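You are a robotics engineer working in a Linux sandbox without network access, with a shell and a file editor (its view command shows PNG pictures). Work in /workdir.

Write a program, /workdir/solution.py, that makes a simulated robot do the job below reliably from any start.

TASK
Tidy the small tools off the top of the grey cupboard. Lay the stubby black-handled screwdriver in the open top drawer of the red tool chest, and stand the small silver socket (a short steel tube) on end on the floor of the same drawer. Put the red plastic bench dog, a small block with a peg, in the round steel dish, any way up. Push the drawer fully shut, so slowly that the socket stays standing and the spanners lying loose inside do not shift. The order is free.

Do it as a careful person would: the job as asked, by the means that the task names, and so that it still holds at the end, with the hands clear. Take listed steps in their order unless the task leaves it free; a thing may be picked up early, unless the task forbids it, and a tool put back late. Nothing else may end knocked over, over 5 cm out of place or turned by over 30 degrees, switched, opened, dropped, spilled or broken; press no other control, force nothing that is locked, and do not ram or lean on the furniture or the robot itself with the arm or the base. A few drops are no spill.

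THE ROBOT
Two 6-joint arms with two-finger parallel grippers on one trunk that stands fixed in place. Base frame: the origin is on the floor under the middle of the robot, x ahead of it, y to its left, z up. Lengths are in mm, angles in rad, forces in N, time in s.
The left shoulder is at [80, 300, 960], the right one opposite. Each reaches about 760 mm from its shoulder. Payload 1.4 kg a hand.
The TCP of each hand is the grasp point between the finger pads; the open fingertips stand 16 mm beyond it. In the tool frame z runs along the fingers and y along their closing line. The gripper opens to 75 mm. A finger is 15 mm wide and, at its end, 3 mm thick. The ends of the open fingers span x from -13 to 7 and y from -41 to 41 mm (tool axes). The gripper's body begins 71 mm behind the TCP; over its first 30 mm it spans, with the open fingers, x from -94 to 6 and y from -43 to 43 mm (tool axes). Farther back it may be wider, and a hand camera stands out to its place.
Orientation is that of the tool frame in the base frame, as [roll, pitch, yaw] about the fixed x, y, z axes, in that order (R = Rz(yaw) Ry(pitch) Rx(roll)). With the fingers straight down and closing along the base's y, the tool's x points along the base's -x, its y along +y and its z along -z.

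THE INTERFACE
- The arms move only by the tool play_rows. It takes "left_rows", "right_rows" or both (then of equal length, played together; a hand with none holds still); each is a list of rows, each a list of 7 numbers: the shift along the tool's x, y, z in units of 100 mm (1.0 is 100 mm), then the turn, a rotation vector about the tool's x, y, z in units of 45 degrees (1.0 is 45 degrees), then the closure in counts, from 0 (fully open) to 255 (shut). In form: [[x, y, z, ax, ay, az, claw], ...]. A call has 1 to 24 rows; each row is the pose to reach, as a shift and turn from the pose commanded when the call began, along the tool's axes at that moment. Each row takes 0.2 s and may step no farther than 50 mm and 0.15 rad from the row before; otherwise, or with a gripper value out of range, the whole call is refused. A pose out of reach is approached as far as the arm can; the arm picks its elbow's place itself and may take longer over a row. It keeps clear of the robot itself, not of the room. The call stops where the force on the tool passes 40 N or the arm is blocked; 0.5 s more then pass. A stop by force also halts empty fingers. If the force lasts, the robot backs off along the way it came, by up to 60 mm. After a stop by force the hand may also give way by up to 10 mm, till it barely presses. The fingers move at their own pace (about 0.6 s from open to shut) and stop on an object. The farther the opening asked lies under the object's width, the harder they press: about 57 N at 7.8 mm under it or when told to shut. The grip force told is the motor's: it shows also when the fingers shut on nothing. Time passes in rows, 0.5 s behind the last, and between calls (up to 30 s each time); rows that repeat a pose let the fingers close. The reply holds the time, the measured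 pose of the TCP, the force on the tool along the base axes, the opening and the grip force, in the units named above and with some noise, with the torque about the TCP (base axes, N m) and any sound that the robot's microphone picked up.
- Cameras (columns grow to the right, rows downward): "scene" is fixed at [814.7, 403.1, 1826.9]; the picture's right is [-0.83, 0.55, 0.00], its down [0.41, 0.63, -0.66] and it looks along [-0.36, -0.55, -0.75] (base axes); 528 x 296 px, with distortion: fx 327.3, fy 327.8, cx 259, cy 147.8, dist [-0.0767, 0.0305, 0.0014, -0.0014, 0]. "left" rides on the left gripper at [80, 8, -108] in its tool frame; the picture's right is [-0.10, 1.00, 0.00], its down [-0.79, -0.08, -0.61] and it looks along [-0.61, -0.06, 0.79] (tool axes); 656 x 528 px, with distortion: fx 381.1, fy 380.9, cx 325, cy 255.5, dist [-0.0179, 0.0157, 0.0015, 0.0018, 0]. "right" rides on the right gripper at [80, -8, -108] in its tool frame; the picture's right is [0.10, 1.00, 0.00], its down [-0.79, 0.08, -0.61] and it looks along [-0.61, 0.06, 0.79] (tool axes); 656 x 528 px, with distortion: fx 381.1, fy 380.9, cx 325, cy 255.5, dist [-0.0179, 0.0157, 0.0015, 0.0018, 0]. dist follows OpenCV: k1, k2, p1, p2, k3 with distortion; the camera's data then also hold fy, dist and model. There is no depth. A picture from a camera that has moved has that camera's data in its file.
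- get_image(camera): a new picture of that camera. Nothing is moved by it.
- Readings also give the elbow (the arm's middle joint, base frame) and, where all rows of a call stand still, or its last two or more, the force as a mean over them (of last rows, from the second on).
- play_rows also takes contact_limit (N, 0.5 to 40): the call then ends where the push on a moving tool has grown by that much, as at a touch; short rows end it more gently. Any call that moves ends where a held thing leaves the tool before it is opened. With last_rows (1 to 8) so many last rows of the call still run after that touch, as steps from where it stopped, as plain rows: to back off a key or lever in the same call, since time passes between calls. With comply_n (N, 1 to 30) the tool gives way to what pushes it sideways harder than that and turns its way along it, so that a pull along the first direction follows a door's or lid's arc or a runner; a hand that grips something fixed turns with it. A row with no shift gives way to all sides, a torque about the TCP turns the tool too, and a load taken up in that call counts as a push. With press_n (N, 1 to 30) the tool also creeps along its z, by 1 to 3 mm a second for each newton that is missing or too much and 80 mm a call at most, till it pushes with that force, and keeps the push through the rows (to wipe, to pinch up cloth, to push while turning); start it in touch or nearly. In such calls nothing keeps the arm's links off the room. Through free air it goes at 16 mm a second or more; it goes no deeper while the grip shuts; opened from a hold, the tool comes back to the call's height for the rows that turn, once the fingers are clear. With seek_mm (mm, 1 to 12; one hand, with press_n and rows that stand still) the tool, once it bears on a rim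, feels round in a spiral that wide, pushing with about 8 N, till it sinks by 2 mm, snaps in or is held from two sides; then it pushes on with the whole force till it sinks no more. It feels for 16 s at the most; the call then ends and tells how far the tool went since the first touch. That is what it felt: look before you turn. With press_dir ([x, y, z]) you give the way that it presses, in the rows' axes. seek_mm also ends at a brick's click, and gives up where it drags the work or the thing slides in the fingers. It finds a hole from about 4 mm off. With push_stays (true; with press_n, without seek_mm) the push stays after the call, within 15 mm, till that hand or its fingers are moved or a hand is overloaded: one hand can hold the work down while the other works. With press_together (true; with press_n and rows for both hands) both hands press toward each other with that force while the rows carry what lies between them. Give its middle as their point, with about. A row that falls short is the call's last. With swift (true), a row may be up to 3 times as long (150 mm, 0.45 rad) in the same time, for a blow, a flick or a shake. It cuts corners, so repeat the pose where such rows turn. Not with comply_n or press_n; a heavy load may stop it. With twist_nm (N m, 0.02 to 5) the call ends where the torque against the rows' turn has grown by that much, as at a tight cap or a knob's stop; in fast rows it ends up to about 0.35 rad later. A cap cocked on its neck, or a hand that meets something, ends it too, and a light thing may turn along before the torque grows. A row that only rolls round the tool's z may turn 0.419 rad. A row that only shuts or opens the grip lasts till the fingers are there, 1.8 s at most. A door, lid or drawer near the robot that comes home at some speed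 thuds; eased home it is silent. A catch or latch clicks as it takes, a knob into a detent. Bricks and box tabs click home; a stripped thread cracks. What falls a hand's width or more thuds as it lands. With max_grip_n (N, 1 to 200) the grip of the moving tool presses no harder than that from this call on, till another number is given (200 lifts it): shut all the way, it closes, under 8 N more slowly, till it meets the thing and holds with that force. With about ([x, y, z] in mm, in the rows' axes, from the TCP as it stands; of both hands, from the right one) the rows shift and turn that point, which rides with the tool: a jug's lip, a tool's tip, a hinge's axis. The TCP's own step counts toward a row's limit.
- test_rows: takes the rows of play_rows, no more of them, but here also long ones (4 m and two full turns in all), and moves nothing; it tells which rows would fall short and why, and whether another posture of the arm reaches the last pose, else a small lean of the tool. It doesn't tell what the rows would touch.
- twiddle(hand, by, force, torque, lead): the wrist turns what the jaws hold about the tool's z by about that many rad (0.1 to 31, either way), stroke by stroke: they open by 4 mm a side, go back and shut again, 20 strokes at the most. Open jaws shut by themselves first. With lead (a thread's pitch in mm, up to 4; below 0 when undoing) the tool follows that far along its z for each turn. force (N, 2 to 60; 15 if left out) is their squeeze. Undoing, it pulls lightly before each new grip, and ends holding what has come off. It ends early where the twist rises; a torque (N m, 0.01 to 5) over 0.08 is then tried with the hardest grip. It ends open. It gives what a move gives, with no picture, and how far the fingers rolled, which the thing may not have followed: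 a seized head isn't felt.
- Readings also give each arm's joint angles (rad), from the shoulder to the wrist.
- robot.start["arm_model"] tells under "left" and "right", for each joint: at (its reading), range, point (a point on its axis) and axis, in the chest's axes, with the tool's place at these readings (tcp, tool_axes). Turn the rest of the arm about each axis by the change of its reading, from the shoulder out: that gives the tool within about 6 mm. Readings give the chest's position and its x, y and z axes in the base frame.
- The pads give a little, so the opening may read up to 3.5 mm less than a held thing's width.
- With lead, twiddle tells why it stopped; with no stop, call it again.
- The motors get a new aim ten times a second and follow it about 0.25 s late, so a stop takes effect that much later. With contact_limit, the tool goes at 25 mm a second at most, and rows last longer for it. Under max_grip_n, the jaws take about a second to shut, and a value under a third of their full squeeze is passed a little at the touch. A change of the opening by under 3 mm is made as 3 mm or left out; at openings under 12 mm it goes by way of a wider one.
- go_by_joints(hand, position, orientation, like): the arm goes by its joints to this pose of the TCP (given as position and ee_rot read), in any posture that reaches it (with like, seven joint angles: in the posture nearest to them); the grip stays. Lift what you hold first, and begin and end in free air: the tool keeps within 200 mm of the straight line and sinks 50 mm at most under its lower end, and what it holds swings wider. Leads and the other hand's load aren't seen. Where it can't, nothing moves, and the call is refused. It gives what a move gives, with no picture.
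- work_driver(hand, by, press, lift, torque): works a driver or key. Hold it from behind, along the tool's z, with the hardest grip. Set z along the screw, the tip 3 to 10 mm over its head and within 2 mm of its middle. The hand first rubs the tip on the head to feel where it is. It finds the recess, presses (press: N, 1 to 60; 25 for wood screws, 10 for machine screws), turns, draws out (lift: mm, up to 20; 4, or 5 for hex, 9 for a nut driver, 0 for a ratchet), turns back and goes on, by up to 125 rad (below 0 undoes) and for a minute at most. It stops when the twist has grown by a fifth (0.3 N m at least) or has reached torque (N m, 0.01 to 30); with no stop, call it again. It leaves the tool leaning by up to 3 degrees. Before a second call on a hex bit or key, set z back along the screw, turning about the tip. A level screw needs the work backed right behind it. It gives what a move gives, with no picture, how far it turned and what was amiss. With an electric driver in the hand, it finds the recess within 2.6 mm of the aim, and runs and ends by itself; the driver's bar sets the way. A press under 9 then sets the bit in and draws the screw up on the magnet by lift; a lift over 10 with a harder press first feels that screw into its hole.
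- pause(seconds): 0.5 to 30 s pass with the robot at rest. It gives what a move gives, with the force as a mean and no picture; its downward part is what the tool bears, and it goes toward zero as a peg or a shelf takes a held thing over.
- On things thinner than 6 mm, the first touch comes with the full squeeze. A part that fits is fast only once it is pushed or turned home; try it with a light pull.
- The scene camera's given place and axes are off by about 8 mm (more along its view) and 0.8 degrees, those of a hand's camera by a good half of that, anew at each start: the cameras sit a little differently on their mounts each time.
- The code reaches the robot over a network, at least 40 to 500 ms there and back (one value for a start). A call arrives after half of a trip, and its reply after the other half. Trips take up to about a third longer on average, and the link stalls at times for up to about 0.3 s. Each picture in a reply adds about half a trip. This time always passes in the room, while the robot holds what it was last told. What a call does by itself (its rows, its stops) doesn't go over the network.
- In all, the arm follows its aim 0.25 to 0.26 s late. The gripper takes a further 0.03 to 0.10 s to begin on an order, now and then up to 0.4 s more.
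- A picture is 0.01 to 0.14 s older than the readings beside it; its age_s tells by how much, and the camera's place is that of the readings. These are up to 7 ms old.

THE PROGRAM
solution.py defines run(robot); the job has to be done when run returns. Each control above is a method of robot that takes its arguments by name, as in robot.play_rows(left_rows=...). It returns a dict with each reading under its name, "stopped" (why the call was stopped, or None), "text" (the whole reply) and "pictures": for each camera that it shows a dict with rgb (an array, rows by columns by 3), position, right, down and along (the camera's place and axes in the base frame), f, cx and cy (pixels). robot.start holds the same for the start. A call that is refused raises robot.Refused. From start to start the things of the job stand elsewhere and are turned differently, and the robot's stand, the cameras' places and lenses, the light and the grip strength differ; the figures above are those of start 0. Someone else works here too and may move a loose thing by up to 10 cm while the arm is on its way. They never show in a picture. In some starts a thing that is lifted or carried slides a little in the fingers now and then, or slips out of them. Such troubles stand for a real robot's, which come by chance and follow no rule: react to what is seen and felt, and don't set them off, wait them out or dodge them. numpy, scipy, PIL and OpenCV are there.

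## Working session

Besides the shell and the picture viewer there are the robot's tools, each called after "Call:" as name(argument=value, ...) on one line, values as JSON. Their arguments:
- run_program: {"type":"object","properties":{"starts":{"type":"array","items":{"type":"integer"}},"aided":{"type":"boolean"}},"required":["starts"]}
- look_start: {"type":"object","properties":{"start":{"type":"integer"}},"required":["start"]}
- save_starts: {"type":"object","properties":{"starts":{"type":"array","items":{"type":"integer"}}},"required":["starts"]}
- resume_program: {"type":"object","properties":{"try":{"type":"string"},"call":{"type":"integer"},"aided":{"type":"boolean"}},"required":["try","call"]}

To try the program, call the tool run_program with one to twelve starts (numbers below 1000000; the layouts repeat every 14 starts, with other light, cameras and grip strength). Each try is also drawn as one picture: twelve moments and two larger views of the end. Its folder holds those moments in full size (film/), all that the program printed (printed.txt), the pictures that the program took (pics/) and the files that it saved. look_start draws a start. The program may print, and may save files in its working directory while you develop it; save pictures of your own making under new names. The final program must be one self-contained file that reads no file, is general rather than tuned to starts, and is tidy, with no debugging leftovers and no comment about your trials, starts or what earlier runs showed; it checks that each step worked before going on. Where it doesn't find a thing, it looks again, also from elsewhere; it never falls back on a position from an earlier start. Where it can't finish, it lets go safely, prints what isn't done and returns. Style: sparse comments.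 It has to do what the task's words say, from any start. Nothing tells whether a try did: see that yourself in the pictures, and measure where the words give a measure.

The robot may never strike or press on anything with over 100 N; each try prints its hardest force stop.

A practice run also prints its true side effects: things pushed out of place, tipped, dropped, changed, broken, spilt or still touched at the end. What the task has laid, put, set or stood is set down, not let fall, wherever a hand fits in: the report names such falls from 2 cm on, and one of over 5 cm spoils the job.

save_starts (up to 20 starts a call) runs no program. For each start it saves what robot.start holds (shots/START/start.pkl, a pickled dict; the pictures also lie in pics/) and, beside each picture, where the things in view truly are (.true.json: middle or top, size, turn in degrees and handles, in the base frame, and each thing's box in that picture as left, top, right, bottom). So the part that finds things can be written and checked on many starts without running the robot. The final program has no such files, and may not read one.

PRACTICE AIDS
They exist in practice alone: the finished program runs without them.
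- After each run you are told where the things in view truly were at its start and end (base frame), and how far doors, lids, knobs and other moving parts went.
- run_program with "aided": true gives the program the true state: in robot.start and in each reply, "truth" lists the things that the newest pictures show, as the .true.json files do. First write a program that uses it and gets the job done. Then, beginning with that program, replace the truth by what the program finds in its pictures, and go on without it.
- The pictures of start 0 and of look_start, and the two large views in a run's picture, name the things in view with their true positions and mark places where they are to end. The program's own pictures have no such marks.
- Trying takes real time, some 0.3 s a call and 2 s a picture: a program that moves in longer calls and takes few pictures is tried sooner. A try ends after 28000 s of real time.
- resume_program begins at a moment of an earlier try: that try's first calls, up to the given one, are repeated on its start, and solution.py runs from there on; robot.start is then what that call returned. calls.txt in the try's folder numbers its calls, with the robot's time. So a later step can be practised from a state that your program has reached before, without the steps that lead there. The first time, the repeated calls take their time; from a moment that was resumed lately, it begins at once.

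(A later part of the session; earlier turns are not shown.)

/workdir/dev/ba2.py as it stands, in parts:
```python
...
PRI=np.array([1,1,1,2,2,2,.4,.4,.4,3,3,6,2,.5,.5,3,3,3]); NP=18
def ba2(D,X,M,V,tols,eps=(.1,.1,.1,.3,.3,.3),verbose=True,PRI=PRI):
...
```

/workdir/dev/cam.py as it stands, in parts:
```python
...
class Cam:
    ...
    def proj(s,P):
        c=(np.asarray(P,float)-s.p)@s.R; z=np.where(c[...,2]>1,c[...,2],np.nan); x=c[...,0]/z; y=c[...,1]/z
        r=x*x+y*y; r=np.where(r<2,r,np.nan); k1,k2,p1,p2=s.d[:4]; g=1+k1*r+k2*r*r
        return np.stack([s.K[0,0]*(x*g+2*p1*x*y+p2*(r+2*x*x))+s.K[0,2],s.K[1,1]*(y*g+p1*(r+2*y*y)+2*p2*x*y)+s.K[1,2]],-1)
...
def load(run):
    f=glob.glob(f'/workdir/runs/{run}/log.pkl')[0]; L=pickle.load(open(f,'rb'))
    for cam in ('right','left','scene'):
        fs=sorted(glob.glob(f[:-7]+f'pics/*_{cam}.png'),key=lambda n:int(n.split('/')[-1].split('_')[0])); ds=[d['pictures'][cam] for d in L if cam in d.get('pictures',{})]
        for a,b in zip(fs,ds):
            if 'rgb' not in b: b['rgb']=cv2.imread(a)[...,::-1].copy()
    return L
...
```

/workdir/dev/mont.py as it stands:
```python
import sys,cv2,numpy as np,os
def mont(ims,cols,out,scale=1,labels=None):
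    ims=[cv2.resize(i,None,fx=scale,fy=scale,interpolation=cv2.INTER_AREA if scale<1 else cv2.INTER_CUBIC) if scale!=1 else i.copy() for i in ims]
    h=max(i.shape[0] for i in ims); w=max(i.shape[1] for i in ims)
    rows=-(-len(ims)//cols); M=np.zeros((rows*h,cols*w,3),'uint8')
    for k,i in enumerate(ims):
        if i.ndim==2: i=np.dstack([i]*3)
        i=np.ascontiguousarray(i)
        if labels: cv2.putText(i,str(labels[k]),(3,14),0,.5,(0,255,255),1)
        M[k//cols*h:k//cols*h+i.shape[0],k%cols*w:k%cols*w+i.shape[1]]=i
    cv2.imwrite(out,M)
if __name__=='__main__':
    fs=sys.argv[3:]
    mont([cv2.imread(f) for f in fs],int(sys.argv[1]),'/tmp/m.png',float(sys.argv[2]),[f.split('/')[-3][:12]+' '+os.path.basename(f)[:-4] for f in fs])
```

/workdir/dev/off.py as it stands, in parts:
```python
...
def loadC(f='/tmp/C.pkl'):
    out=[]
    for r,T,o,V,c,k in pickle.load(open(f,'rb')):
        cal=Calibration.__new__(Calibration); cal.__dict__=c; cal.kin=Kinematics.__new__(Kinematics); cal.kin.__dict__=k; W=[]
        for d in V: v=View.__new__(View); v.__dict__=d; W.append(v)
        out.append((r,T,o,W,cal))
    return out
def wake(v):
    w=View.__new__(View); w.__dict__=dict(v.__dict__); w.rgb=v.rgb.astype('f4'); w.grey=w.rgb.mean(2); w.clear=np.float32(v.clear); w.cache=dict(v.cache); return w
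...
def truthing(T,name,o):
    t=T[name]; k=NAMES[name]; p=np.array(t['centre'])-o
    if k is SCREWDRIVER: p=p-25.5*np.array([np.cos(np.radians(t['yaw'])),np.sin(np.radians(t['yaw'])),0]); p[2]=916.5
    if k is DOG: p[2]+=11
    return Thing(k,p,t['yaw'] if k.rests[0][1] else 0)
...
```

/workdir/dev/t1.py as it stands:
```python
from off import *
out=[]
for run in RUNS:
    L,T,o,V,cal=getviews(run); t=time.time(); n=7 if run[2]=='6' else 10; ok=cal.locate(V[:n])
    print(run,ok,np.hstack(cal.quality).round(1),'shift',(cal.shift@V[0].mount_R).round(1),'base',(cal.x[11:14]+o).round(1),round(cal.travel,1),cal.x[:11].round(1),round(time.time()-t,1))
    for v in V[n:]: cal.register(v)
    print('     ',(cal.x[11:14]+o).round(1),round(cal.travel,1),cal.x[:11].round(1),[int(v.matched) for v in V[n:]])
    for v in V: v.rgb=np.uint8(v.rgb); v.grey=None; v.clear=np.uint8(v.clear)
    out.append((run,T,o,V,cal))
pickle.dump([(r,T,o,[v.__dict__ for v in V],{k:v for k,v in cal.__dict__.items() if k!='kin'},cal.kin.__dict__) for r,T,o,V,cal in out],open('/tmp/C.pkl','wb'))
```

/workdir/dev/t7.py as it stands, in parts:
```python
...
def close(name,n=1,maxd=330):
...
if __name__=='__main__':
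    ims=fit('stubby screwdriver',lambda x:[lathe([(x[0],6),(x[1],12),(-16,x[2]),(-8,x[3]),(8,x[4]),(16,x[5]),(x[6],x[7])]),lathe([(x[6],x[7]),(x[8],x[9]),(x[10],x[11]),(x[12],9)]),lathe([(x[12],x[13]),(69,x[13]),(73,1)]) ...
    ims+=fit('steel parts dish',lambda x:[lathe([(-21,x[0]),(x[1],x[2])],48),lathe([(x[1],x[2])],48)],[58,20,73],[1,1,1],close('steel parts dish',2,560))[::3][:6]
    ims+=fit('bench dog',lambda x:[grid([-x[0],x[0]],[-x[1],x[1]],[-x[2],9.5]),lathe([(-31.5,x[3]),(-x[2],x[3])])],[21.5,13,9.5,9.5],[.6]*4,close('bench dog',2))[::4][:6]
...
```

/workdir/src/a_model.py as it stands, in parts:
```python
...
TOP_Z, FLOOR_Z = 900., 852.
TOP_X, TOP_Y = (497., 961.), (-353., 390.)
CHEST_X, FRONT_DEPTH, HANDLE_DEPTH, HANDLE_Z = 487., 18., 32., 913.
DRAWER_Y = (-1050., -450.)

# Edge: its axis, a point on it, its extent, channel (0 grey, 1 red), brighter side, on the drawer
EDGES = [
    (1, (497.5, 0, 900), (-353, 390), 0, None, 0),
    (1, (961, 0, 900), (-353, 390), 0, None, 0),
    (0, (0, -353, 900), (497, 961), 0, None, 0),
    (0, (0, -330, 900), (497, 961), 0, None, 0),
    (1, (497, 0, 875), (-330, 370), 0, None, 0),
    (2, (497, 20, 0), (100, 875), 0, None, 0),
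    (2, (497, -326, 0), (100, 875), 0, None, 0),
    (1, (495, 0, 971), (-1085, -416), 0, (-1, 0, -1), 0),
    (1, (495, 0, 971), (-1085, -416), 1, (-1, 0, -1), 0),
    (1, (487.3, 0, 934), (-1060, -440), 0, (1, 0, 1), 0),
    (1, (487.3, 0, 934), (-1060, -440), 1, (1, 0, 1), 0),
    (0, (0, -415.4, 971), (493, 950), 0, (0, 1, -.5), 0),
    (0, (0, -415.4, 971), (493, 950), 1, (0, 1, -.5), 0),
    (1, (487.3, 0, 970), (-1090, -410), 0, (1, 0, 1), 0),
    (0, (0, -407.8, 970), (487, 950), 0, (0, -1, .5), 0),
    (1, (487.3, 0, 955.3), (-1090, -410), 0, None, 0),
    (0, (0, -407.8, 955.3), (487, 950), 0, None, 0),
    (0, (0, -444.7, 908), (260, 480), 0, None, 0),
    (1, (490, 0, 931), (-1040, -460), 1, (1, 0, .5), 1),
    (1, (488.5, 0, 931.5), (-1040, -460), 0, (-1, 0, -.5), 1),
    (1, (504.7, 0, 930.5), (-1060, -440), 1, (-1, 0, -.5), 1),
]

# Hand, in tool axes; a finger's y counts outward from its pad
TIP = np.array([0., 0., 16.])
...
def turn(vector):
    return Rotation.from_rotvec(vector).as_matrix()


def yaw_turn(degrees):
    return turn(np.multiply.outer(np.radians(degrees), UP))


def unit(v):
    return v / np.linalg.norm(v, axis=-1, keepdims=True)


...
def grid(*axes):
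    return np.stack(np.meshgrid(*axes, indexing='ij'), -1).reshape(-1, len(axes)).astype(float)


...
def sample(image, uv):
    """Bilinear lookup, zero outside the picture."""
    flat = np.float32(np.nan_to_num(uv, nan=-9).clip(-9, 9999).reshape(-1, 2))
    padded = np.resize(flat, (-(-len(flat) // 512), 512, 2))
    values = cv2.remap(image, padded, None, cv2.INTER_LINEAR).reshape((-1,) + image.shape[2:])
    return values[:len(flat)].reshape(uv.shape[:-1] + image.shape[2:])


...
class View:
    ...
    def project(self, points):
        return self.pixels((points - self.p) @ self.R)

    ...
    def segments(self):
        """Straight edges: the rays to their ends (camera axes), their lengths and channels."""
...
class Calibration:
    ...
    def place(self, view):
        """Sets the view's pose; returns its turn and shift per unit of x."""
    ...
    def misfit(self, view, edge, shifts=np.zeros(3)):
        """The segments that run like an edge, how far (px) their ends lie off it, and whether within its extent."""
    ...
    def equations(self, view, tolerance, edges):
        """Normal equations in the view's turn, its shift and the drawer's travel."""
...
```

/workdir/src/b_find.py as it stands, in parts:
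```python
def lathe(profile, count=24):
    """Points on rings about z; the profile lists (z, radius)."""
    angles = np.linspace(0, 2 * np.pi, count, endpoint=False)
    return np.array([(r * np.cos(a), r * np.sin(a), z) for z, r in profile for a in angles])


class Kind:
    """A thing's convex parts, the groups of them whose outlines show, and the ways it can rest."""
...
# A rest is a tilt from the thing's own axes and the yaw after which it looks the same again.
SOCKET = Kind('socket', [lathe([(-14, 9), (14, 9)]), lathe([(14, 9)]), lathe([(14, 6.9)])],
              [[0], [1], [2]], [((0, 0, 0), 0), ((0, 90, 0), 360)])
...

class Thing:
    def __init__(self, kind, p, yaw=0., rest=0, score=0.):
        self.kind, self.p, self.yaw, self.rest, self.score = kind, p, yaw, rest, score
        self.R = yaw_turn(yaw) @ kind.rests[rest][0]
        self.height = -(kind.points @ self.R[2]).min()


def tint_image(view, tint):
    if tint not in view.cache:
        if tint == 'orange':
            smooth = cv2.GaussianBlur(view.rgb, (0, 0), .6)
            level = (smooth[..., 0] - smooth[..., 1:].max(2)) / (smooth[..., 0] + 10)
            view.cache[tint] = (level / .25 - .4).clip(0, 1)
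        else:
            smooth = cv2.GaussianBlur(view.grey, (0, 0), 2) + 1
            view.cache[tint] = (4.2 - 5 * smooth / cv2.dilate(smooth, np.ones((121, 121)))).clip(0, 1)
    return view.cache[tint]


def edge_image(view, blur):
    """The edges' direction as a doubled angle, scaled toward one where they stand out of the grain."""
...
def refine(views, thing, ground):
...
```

View /tmp/m.png

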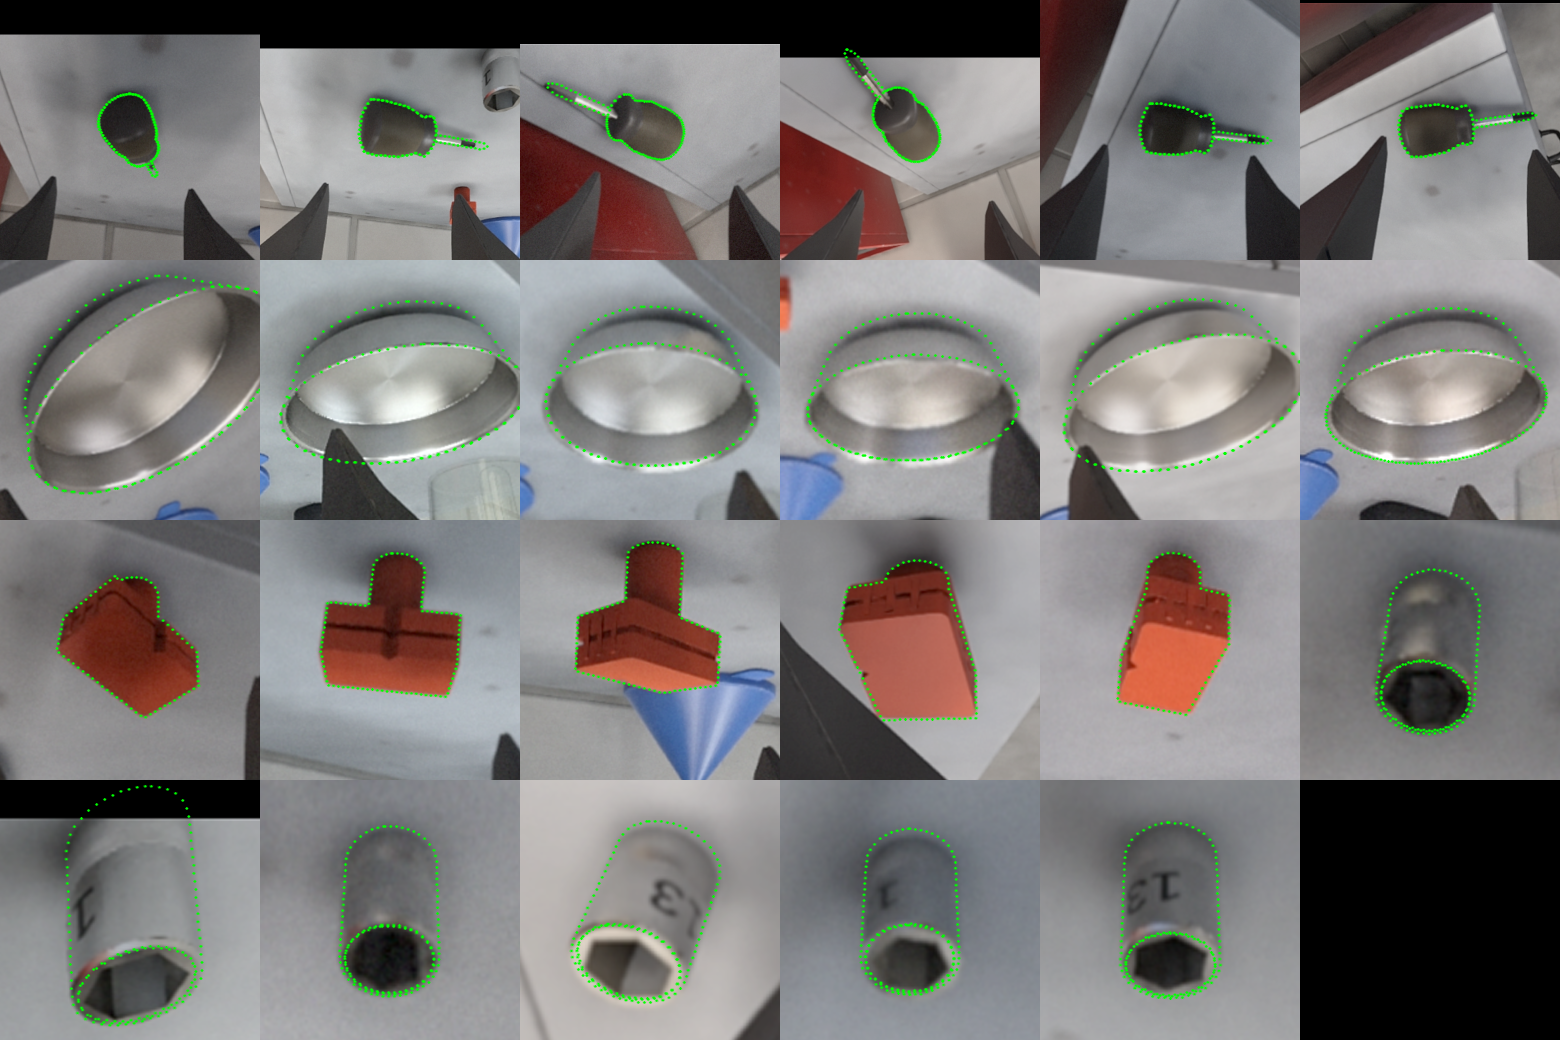

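```bash
cd /workdir/dev; grep -ho '"name": "[^"]*"' ../shots/*/pics/*.true.json | sort | uniq -c | grep -i -E "dish|inside"; cat > t8.py <<'E'
from t7 import *
def mk(x):
    SCREWDRIVER.rests=[(turn(np.radians([0,90+x[14],0])),360)]
    return [lathe([(x[0],6),(x[1],12),(-16,x[2]),(-8,x[3]),(8,x[4]),(16,x[5]),(x[6],x[7])]),lathe([(x[6],x[7]),(x[8],x[9]),(x[10],x[11]),(x[12],9)]),lathe([(x[12],x[13]),(x[15]-4,x[13]),(x[15],1)])]
obs=close('stubby screwdriver',3)
for tilt in (0,3,6,9):
    SCREWDRIVER.parts=mk([-21,-19,17.2,17.9,16.9,14.3,21,12,26,13.8,28,13,30,2.8,tilt,73])
    th=[refine([v],refine([v],Thing(SCREWDRIVER,t.p,t.yaw),TOP_Z),TOP_Z) for v,t in obs]
    E=np.array([np.r_[t.p-tr.p,(t.p-tr.p)@yaw_turn(tr.yaw)[:,0],t.yaw-tr.yaw] for t,(v,tr) in zip(th,obs)]); print(tilt,np.mean([t.score for t in th]),E.mean(0),E.std(0))
# dish floor: far half of a ring
obs=close('steel parts dish',2,560); th=[refine([v],t,TOP_Z) for v,t in obs]; best=[]
for z in range(-21,0,2):
  for r in np.arange(54,68,1.):
    s=[]
    for (v,_),t in zip(obs,th):
        a=np.arctan2(*(t.p-v.p)[1::-1])+np.linspace(-1,1,30); uv=v.project(t.p+np.c_[r*np.cos(a),r*np.sin(a),0*a+z]); an=2*np.arctan2(*np.gradient(uv,axis=0).T[::-1])
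        s.append(-(sample(edge_image(v,1.2),uv)[:,:2]*np.c_[np.cos(an),np.sin(an)]).sum(1).mean())
    best.append((round(np.mean(s),3),z,r))
print(sorted(best)[::-1][:8])
E
python3 t8.py; cat > f4.py <<'E'
from off import *
import ba2, warnings; warnings.simplefilter('ignore')
DOG.parts=[grid([-21.5,21.5],[-12.6,12.6],[-8.7,9.5]),lathe([(-31.5,9.3),(-8.7,9.3)])]
C=loadC(); D,X,M,V=pickle.load(open('/tmp/D4.pkl','rb')); VV=[(v,o) for run,T,o,W,cal in C for v in W]; assert len(VV)==len(D)
for d,(v,o) in zip(D,VV):
    d['pts']=[]; v=wake(v)
    for name in ('thirteen millimetre socket','bench dog'):
        tr=truthing(v.T,name,o)
        if v.T[name].get('tilt',0)>10 or sample(v.clear,v.project(tr.kind.points@tr.R.T+tr.p)).mean()<.9: continue
        t=refine([v],tr,TOP_Z)
        if t.score>.42: c=d['c']; d['pts'].append((tr.p+o,c.proj(c.p+c.R@((t.p-v.p)@v.R))))
M['front']=(1,'fx0',900,-352,390,0,None); M['seam']=(0,'sy',900,497,956,0,None); V.update(fx0=497.5,sy=-330)
M['back']=(1,'bx','bkz',-352,390,0,None); V['bkz']=900
PR=ba2.PRI.copy(); PR[12]=.1; PR[15]=10; PR[17]=6
ba2.ba2(D,X,M,V,(5,4,3,3,2.5,2,2,2,2,2),PRI=PR)
print(X.mean(0).round(1),X.std(0).round(1))
E
python3 f4.py
```

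```text
     42 "name": "steel parts dish"
     39 "name": "top tool chest drawer inside"
0 0.4974925638664824 [ 0.58  2.09  0.65  0.34 -0.8 ] [2.94 1.2  1.77 3.04 6.11]
3 0.5138684177103736 [ 1.34  2.08  0.32 -0.1  -0.83] [2.8  0.93 1.38 3.16 3.4 ]
6 0.5210652375299497 [ 1.65  2.1   0.21 -0.65 -0.63] [2.55 0.87 1.14 3.11 0.87]
9 0.5133954481349229 [ 1.7   2.07  0.45 -1.1  -0.27] [2.9  0.83 1.01 3.24 1.88]
[(np.float64(0.567), -7, np.float64(61.0)), (np.float64(0.566), -7, np.float64(62.0)), (np.float64(0.562), -5, np.float64(59.0)), (np.float64(0.561), -9, np.float64(64.0)), (np.float64(0.555), -5, np.float64(58.0)), (np.float64(0.555), -9, np.float64(65.0)), (np.float64(0.552), -3, np.float64(56.0)), (np.float64(0.549), -3, np.float64(57.0))]
{'bx': 999.0, 'ry': -354.3, 'fx': 497.4, 'dz': 873.0, 'gy': 21.1, 'gy2': -327.4, 'rx2': 495.2, 'rz': 970.6, 'cx': 487.7, 'bz': 933.4, 'ry2': -416.8, 'rz1': 969.3, 'sz': 955.2, 'cy': -409.3, 'wy': -446.1, 'wz': 907.2, 'dx1': 239.3, 'dx2': 255.0, 'dz1': 930.7, 'dz2': 929.8, 'fx0': 497.4, 'sy': -331.7, 'bkz': 886.3}
{'front': (206, -0.0, 0.5), 'back': (358, 0.0, 0.5), 'right': (148, 0.0, 0.3), 'seam': (189, 0.0, 0.6), 'doortop': (253, 0.1, 0.6), 'gap': (131, 0.1, 0.8), 'gap2': (85, -0.0, 0.5), 'rimin': (91, 0.2, 0.2), 'band': (108, -0.0, 0.2), 'rimlin': (91, 0.2, 0.5), 'rimin0': (146, -0.2, 0.5), 'band0': (195, 0.1, 0.5), 'rimlin0': (138, -0.1, 0.4), 'rimout': (116, -0.1, 0.3), 'cseam': (215, -0.0, 0.7), 'rimlout': (123, -0.0, 0.4), 'lseam': (189, -0.2, 1.0), 'wall': (117, -0.0, 0.5), 'dfront': (50, 0.6, 0.8), 'dback': (68, -0.0, 0.6), 'dfront0': (121, -0.1, 0.6)}
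eps sd [0.07 0.08 0.05 0.29 0.24 0.17] dog [2.25 4.02]
[-0.3  0.6 -0.2  0.1 -0.4  0.4  0.1 -0.2  0.  -0.   0.3 -0.7  0.  -0.1 -0.4  0.9 -0.7 -1. ] [0.6 0.7 1.8 1.3 1.4 2.1 0.4 0.2 0.1 2.2 3.6 5.2 0.1 0.3 0.3 5.9 3.2 6. ]
```

```bash
cd /workdir/src; python3 - <<'E'
s=open('b_find.py').read()
old=s[s.index("SOCKET = Kind"):s.index("class Thing")]
s=s.replace(old,"""SOCKET = Kind('socket', [lathe([(-14, 9), (14, 9)]), lathe([(14, 8.6)]), lathe([(14, 7.2)])],
              [[0], [1], [2]], [((0, 0, 0), 0), ((0, 90, 0), 360)])
SCREWDRIVER = Kind('screwdriver',
                   [lathe([(-21, 6), (-19, 12), (-16, 17), (-8, 17.8), (8, 16.8), (16, 14.3), (21, 12)]),
                    lathe([(21, 12), (26, 13.8), (28, 13), (30, 9)]), lathe([(30, 2.8), (69, 2.8), (73, 1)])],
                   [[0, 1, 2], [0, 1]], [((0, 96.5, 0), 360)], 'dark')
DOG = Kind('bench dog', [grid([-21.5, 21.5], [-12.6, 12.6], [-8.7, 9.5]), lathe([(-31.5, 9.3), (-8.7, 9.3)])],
           [[0, 1]], [((0, 0, 0), 180), ((90, 0, 0), 360), ((0, 90, 0), 360), ((180, 0, 0), 180)], 'orange')
DISH = Kind('dish', [lathe([(-21, 58), (20, 74)], 48), lathe([(20, 73)], 48), lathe([(-7, 61.5)], 48)],
            [[0], [1], [1, 2]], [((0, 0, 0), 0)])
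DISH_FLOOR = 14.


""")
s=s.replace("(4.2 - 5 * smooth /","(3.5 - 5 * smooth /")
open('b_find.py','w').write(s)
E
cd ../dev; cat > f5.py <<'E'
from off import *
C=loadC(); names=('thirteen millimetre socket','bench dog')
for run,T,o,V,cal in C:
    for v in V:
        v.pts=[]; w=wake(v)
        for name in names:
            tr=truthing(v.T,name,o)
            if v.T[name].get('tilt',0)>10 or sample(w.clear,w.project(tr.kind.points@tr.R.T+tr.p)).mean()<.9: continue
            t=refine([w],tr,TOP_Z)
            if t.score>.45: v.pts.append((tr.p,unit((t.p-v.p)@v.R),name))
E=[list(e) for e in EDGES]
for e in E: e[1]=np.array(e[1],float)
ne=2*len(E); oth=lambda e:[a for a in range(3) if a!=e[0]]; E0=np.concatenate([e[1][oth(e)] for e in E]); spread=np.full(ne,5.)
for i in (0,2,3): spread[2*i+1]=.3
spread[2:4]=[30,float(sys.argv[1])]
for it,tol in enumerate((4,4,3,3,3,2.5,2.5,2.5,2.5,2.5)):
    HG=np.diag(spread**-2); gG=(np.concatenate([e[1][oth(e)] for e in E])-E0)/spread**2; back=[]; res=[]; cnt=np.zeros(len(E))
    for run,T,o,V,cal in C:
        n=15+6*len(V); H=np.zeros((n+ne,)*2); g=np.zeros(n+ne); sp=cal.SPREAD.copy(); sp[11:15]=[8,3,5,.3]; pr=np.zeros(15); pr[11:14]=-o; pr[14]=250
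        H[:n,:n]=np.diag(np.r_[sp,np.tile(cal.PLAY,len(V))]**-2.); g[:n]=H[:n,:n]@np.r_[cal.x-pr,np.concatenate([v.play for v in V])]
        for i,v in enumerate(V):
            J=cal.place(v); h7,b7=cal.equations(v,tol,E); h=np.zeros((7+ne,)*2); b=np.zeros(7+ne); h[:7,:7]=h7; b[:7]=b7
            rays,length,_=v.segments(); rays=rays@v.R.T; f=v.K[0,0]; best=np.full(len(rays),float(tol)); who={}
            for m,e in enumerate(E):
                k,off,inside,normal,near=cal.misfit(v,e)
                for kk,of,ins,nr in zip(k,off,inside,near):
                    if ins and np.abs(of).max()<best[kk]: best[kk]=np.abs(of).max(); who[kk]=(m,of,normal,nr)
            for kk,(m,of,normal,nr) in who.items():
                cnt[m]+=1
                for j in (0,1):
                    a=np.zeros(7+ne); a[:3]=np.cross(rays[kk,j],normal)*f; a[3:7]=np.r_[normal,E[m][5]*normal[0]]*nr[j]*f; a[7+2*m:9+2*m]=-normal[oth(E[m])]*nr[j]*f
                    w=min(length[kk],120)/40/(1+(2*of[j]/tol)**2); hh=w*np.outer(a,a); hh[:7,:7]=0; h+=hh; b[7:]+=w*a[7:]*of[j]
            for P,r,name in v.pts:
                r=v.R@r; d=np.linalg.norm(P-v.p); u=(P-v.p)/d; er=(r-u)*d; a=np.c_[-np.cross(np.eye(3),r)*d*1,np.eye(3)-np.outer(u,u)]; a[:,:3]=np.cross(np.eye(3),r).T*d
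                w=1/(.7**2+(d/600)**2)/(1+er@er/9); h[:6,:6]+=w*a.T@a; b[:6]+=w*a.T@er; res.append(np.r_[er,d,name[0]=='b'])
            B=np.zeros((7+ne,n+ne)); B[:7,:15]=J; B[:7,15+6*i:21+6*i]=J[:,:6]; B[7:,n:]=np.eye(ne); H+=B.T@h@B; g+=B.T@b
        inv=np.linalg.inv(H[:n,:n]); HG+=H[n:,n:]-H[n:,:n]@inv@H[:n,n:]; gG+=g[n:]-H[n:,:n]@inv@g[:n]; back.append((inv@g[:n],inv@H[:n,n:]))
    s=-np.linalg.solve(HG,gG)
    for m,e in enumerate(E): e[1][oth(e)]+=s[2*m:2*m+2]
    for (run,T,o,V,cal),(a,b) in zip(C,back):
        d=-a-b@s; cal.x=cal.x+d[:15]
        for i,v in enumerate(V): v.play=v.play+d[15+6*i:21+6*i]
res=np.array(res)
for k in (0,1): print(res[res[:,4]==k].mean(0),res[res[:,4]==k].std(0),(res[:,4]==k).sum())
for e,c in zip(E,cnt): print(e[0],e[1].round(1),e[3],int(c),end=' | ')
X=np.array([cal.x+np.r_[np.zeros(11),o,0] for run,T,o,V,cal in C]); print('\n',X.mean(0),'\n',X.std(0)); print(np.std([v.play for c in C for v in c[3]],0))
E
python3 f5.py 10; python3 f5.py .1
```

```text
[ -0.27   0.04  -0.22 316.72   0.  ] [ 0.27  0.43  0.35 78.14  0.  ] 60
[  0.3   -0.01   0.4  347.42   1.  ] [  0.71   0.52   0.99 106.72   0.  ] 84
1 [497.7   0.  899.2] 0 185 | 1 [999.6   0.  887.4] 0 419 | 0 [   0.  -354.4  899.8] 0 172 | 0 [   0.  -331.3  900.1] 0 308 | 1 [497.2   0.  873.9] 0 468 | 2 [496.8  19.2   0. ] 0 187 | 2 [ 496.9 -327.6    0. ] 0 107 | 1 [494.8   0.  970.2] 0 191 | 1 [494.4   0.  971. ] 1 117 | 1 [488.1   0.  932.9] 0 289 | 1 [487.7   0.  933.1] 1 133 | 0 [   0.  -416.8  970.3] 0 163 | 0 [   0.  -417.5  969.8] 1 113 | 1 [488.1   0.  968.6] 0 157 | 0 [   0.  -409.1  969.6] 0 142 | 1 [488.1   0.  954. ] 0 403 | 0 [   0.  -408.8  955. ] 0 296 | 0 [   0.  -445.9  908.4] 0 133 | 1 [489.9   0.  930.1] 1 108 | 1 [488.7   0.  929. ] 0 142 | 1 [504.1   0.  930.3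] 1 78 | 
 [ -0.08   0.34  -0.16   0.46  -0.31   0.67   0.09  -0.24  -0.06  -0.09  -0.58   0.72  -1.08   1.06 250.  ] 
 [0.51 0.3  0.25 1.54 1.35 1.94 0.33 0.26 0.2  0.15 0.17 6.68 1.58 1.77 0.16]
[0.1  0.08 0.01 0.13 0.15 0.07]
[ -0.26   0.04  -0.18 317.19   0.  ] [ 0.4   0.54  0.58 78.06  0.  ] 60
[  0.41   0.06   0.7  347.75   1.  ] [  0.88   0.64   1.48 106.73   0.  ] 84
1 [497.6   0.  899.1] 0 185 | 1 [968.5   0.  899.9] 0 447 | 0 [   0.  -354.5  900.1] 0 172 | 0 [   0.  -331.4  900.1] 0 313 | 1 [497.1   0.  873.7] 0 464 | 2 [496.6  19.6   0. ] 0 184 | 2 [ 496.4 -327.8    0. ] 0 109 | 1 [494.8   0.  970.2] 0 191 | 1 [494.4   0.  971. ] 1 117 | 1 [488.    0.  932.8] 0 289 | 1 [487.6   0.  933. ] 1 133 | 0 [   0.  -416.8  971. ] 0 163 | 0 [   0.  -417.5  970.5] 1 113 | 1 [488.1   0.  968.5] 0 157 | 0 [   0.  -409.1  970.4] 0 145 | 1 [488.   0. 954.] 0 403 | 0 [   0.  -408.7  955.8] 0 292 | 0 [   0. -446.  909.] 0 135 | 1 [489.4   0.  930.4] 1 108 | 1 [488.1   0.  929.3] 0 142 | 1 [503.6   0.  930.5] 1 78 | 
 [ -0.1    0.33  -0.07   0.38  -0.27   0.63   0.07  -0.22  -0.05  -0.07  -0.61   0.43  -0.79   1.53 250.  ] 
 [0.51 0.29 0.29 1.53 1.35 1.94 0.34 0.26 0.22 0.15 0.17 6.66 1.63 1.68 0.15]
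[0.1  0.07 0.01 0.14 0.16 0.07]
```

```bash
cd /workdir/src; python3 - <<'E'
s=open('a_model.py').read()
old=s[s.index("EDGES = ["):s.index("# Hand, in tool")]
s=s.replace(old,"""EDGES = [
    (1, (497.7, 0, 899.2), (-354, 390), 0, None, 0),
    (1, (999.6, 0, 887.4), (-354, 390), 0, None, 0),
    (0, (0, -354.4, 899.8), (497, 970), 0, None, 0),
    (0, (0, -331.3, 900), (497, 970), 0, None, 0),
    (1, (497.2, 0, 873.9), (-330, 370), 0, None, 0),
    (2, (496.8, 19.2, 0), (100, 875), 0, None, 0),
    (2, (496.9, -327.6, 0), (100, 875), 0, None, 0),
    (1, (494.8, 0, 970.2), (-1085, -416), 0, (-1, 0, -1), 0),
    (1, (494.4, 0, 971), (-1085, -416), 1, (-1, 0, -1), 0),
    (1, (488.1, 0, 932.9), (-1060, -440), 0, (1, 0, 1), 0),
    (1, (487.7, 0, 933.1), (-1060, -440), 1, (1, 0, 1), 0),
    (0, (0, -416.8, 970.3), (493, 950), 0, (0, 1, -.5), 0),
    (0, (0, -417.5, 969.8), (493, 950), 1, (0, 1, -.5), 0),
    (1, (488.1, 0, 968.6), (-1090, -410), 0, (1, 0, 1), 0),
    (0, (0, -409.1, 969.6), (487, 950), 0, (0, -1, .5), 0),
    (1, (488.1, 0, 954), (-1090, -410), 0, None, 0),
    (0, (0, -408.8, 955), (487, 950), 0, None, 0),
    (0, (0, -445.9, 908.4), (260, 480), 0, None, 0),
    (1, (489.9, 0, 930.1), (-1040, -460), 1, (1, 0, .5), 1),
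    (1, (488.7, 0, 929), (-1040, -460), 0, (-1, 0, -.5), 1),
    (1, (504.1, 0, 930.3), (-1060, -440), 1, (-1, 0, -.5), 1),
]

""")
s=s.replace("""TOP_X, TOP_Y = (497., 961.), (-353., 390.)
CHEST_X, FRONT_DEPTH, HANDLE_DEPTH, HANDLE_Z = 487., 18., 32., 913.
DRAWER_Y = (-1050., -450.)
""","""TOP_X, TOP_Y = (497., 968.), (-354., 390.)
CHEST_X, CHEST_Y, CHEST_Z = 488., (-1092., -408.), 972.
DRAWER_Y, WALL_Z, FRONT_Z = (-1050., -450.), 909., 931.
HANDLE_X, HANDLE_Z, INSIDE_X = 456., (898., 928.), 508.  # of the shut drawer
""")
open('a_model.py','w').write(s)
s=open('b_find.py').read()
s+='''

class Floor:
    """A plan of the open drawer's floor, with the distance from each place to whatever lies there."""
    STEP = 1.5

    def __init__(self, views, travel):
        self.corner = np.array([INSIDE_X - travel, DRAWER_Y[0]])
        xs, ys = np.arange(self.corner[0], CHEST_X + 60, self.STEP), np.arange(*DRAWER_Y, self.STEP)
        places = grid(xs, ys, [FLOOR_Z + 4]).reshape(len(xs), len(ys), 3)
        seen, busy = np.zeros((2,) + places.shape[:2])
        self.dbg = []
        for view in views:
            uv = view.project(places)
            toward = view.p - places
            over_front, over_wall = (places + toward * (z + 2 - FLOOR_Z) / toward[..., 2:] for z in (FRONT_Z, WALL_Z))
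            visible = (sample(view.clear, uv) > .9) & (over_wall[..., 1] < DRAWER_Y[1] - 2)
            visible &= (over_front[..., 0] > self.corner[0]) & (over_front[..., 0] < CHEST_X - 4)
            plan = sample(cv2.GaussianBlur(np.log(view.rgb.max(2) + 20), (0, 0), .8), uv)
            disc = cv2.getStructuringElement(cv2.MORPH_ELLIPSE, (25, 25))
            darkest = cv2.erode(np.where(visible, plan, np.float32(9)), disc)
            bright = plan - cv2.dilate(np.where(visible, darkest, np.float32(0)), disc)
            bright = cv2.morphologyEx(bright * visible, cv2.MORPH_OPEN, np.ones((2, 2)))
            self.dbg.append((plan * visible, bright))
            seen += visible
            busy = np.maximum(busy, bright)
        self.busy = busy > .3
        free = np.pad(np.uint8((seen > 0) & ~self.busy), 1)
        self.room = cv2.distanceTransform(free, cv2.DIST_L2, 5)[1:-1, 1:-1] * self.STEP
        self.points = places[self.busy][::3] + [0, 0, 8]

    def room_at(self, points):
        return sample(self.room, ((points[..., :2] - self.corner) / self.STEP)[..., ::-1])
'''
open('b_find.py','w').write(s)
E
cd ../dev; python3 t1.py > /dev/null; cat > t9.py <<'E'
from off import *
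C=loadC(); ims=[]
for run,T,o,V,cal in C[4:]:
    F=Floor([wake(V[i]) for i in (3,5,6)],cal.travel)
    ims+=[np.uint8((np.exp(p)-20).clip(0,255)**.5*16) for p,b in F.dbg[:2]]+[np.uint8(np.max([b for p,b in F.dbg],0).clip(0,1)*255),np.dstack([np.uint8(F.room.clip(0,50)*5)]*2+[np.uint8(F.busy*255)])]
mont(ims,4,'/tmp/m.png',1)
E
python3 t9.py
```

```text
(no output)
```

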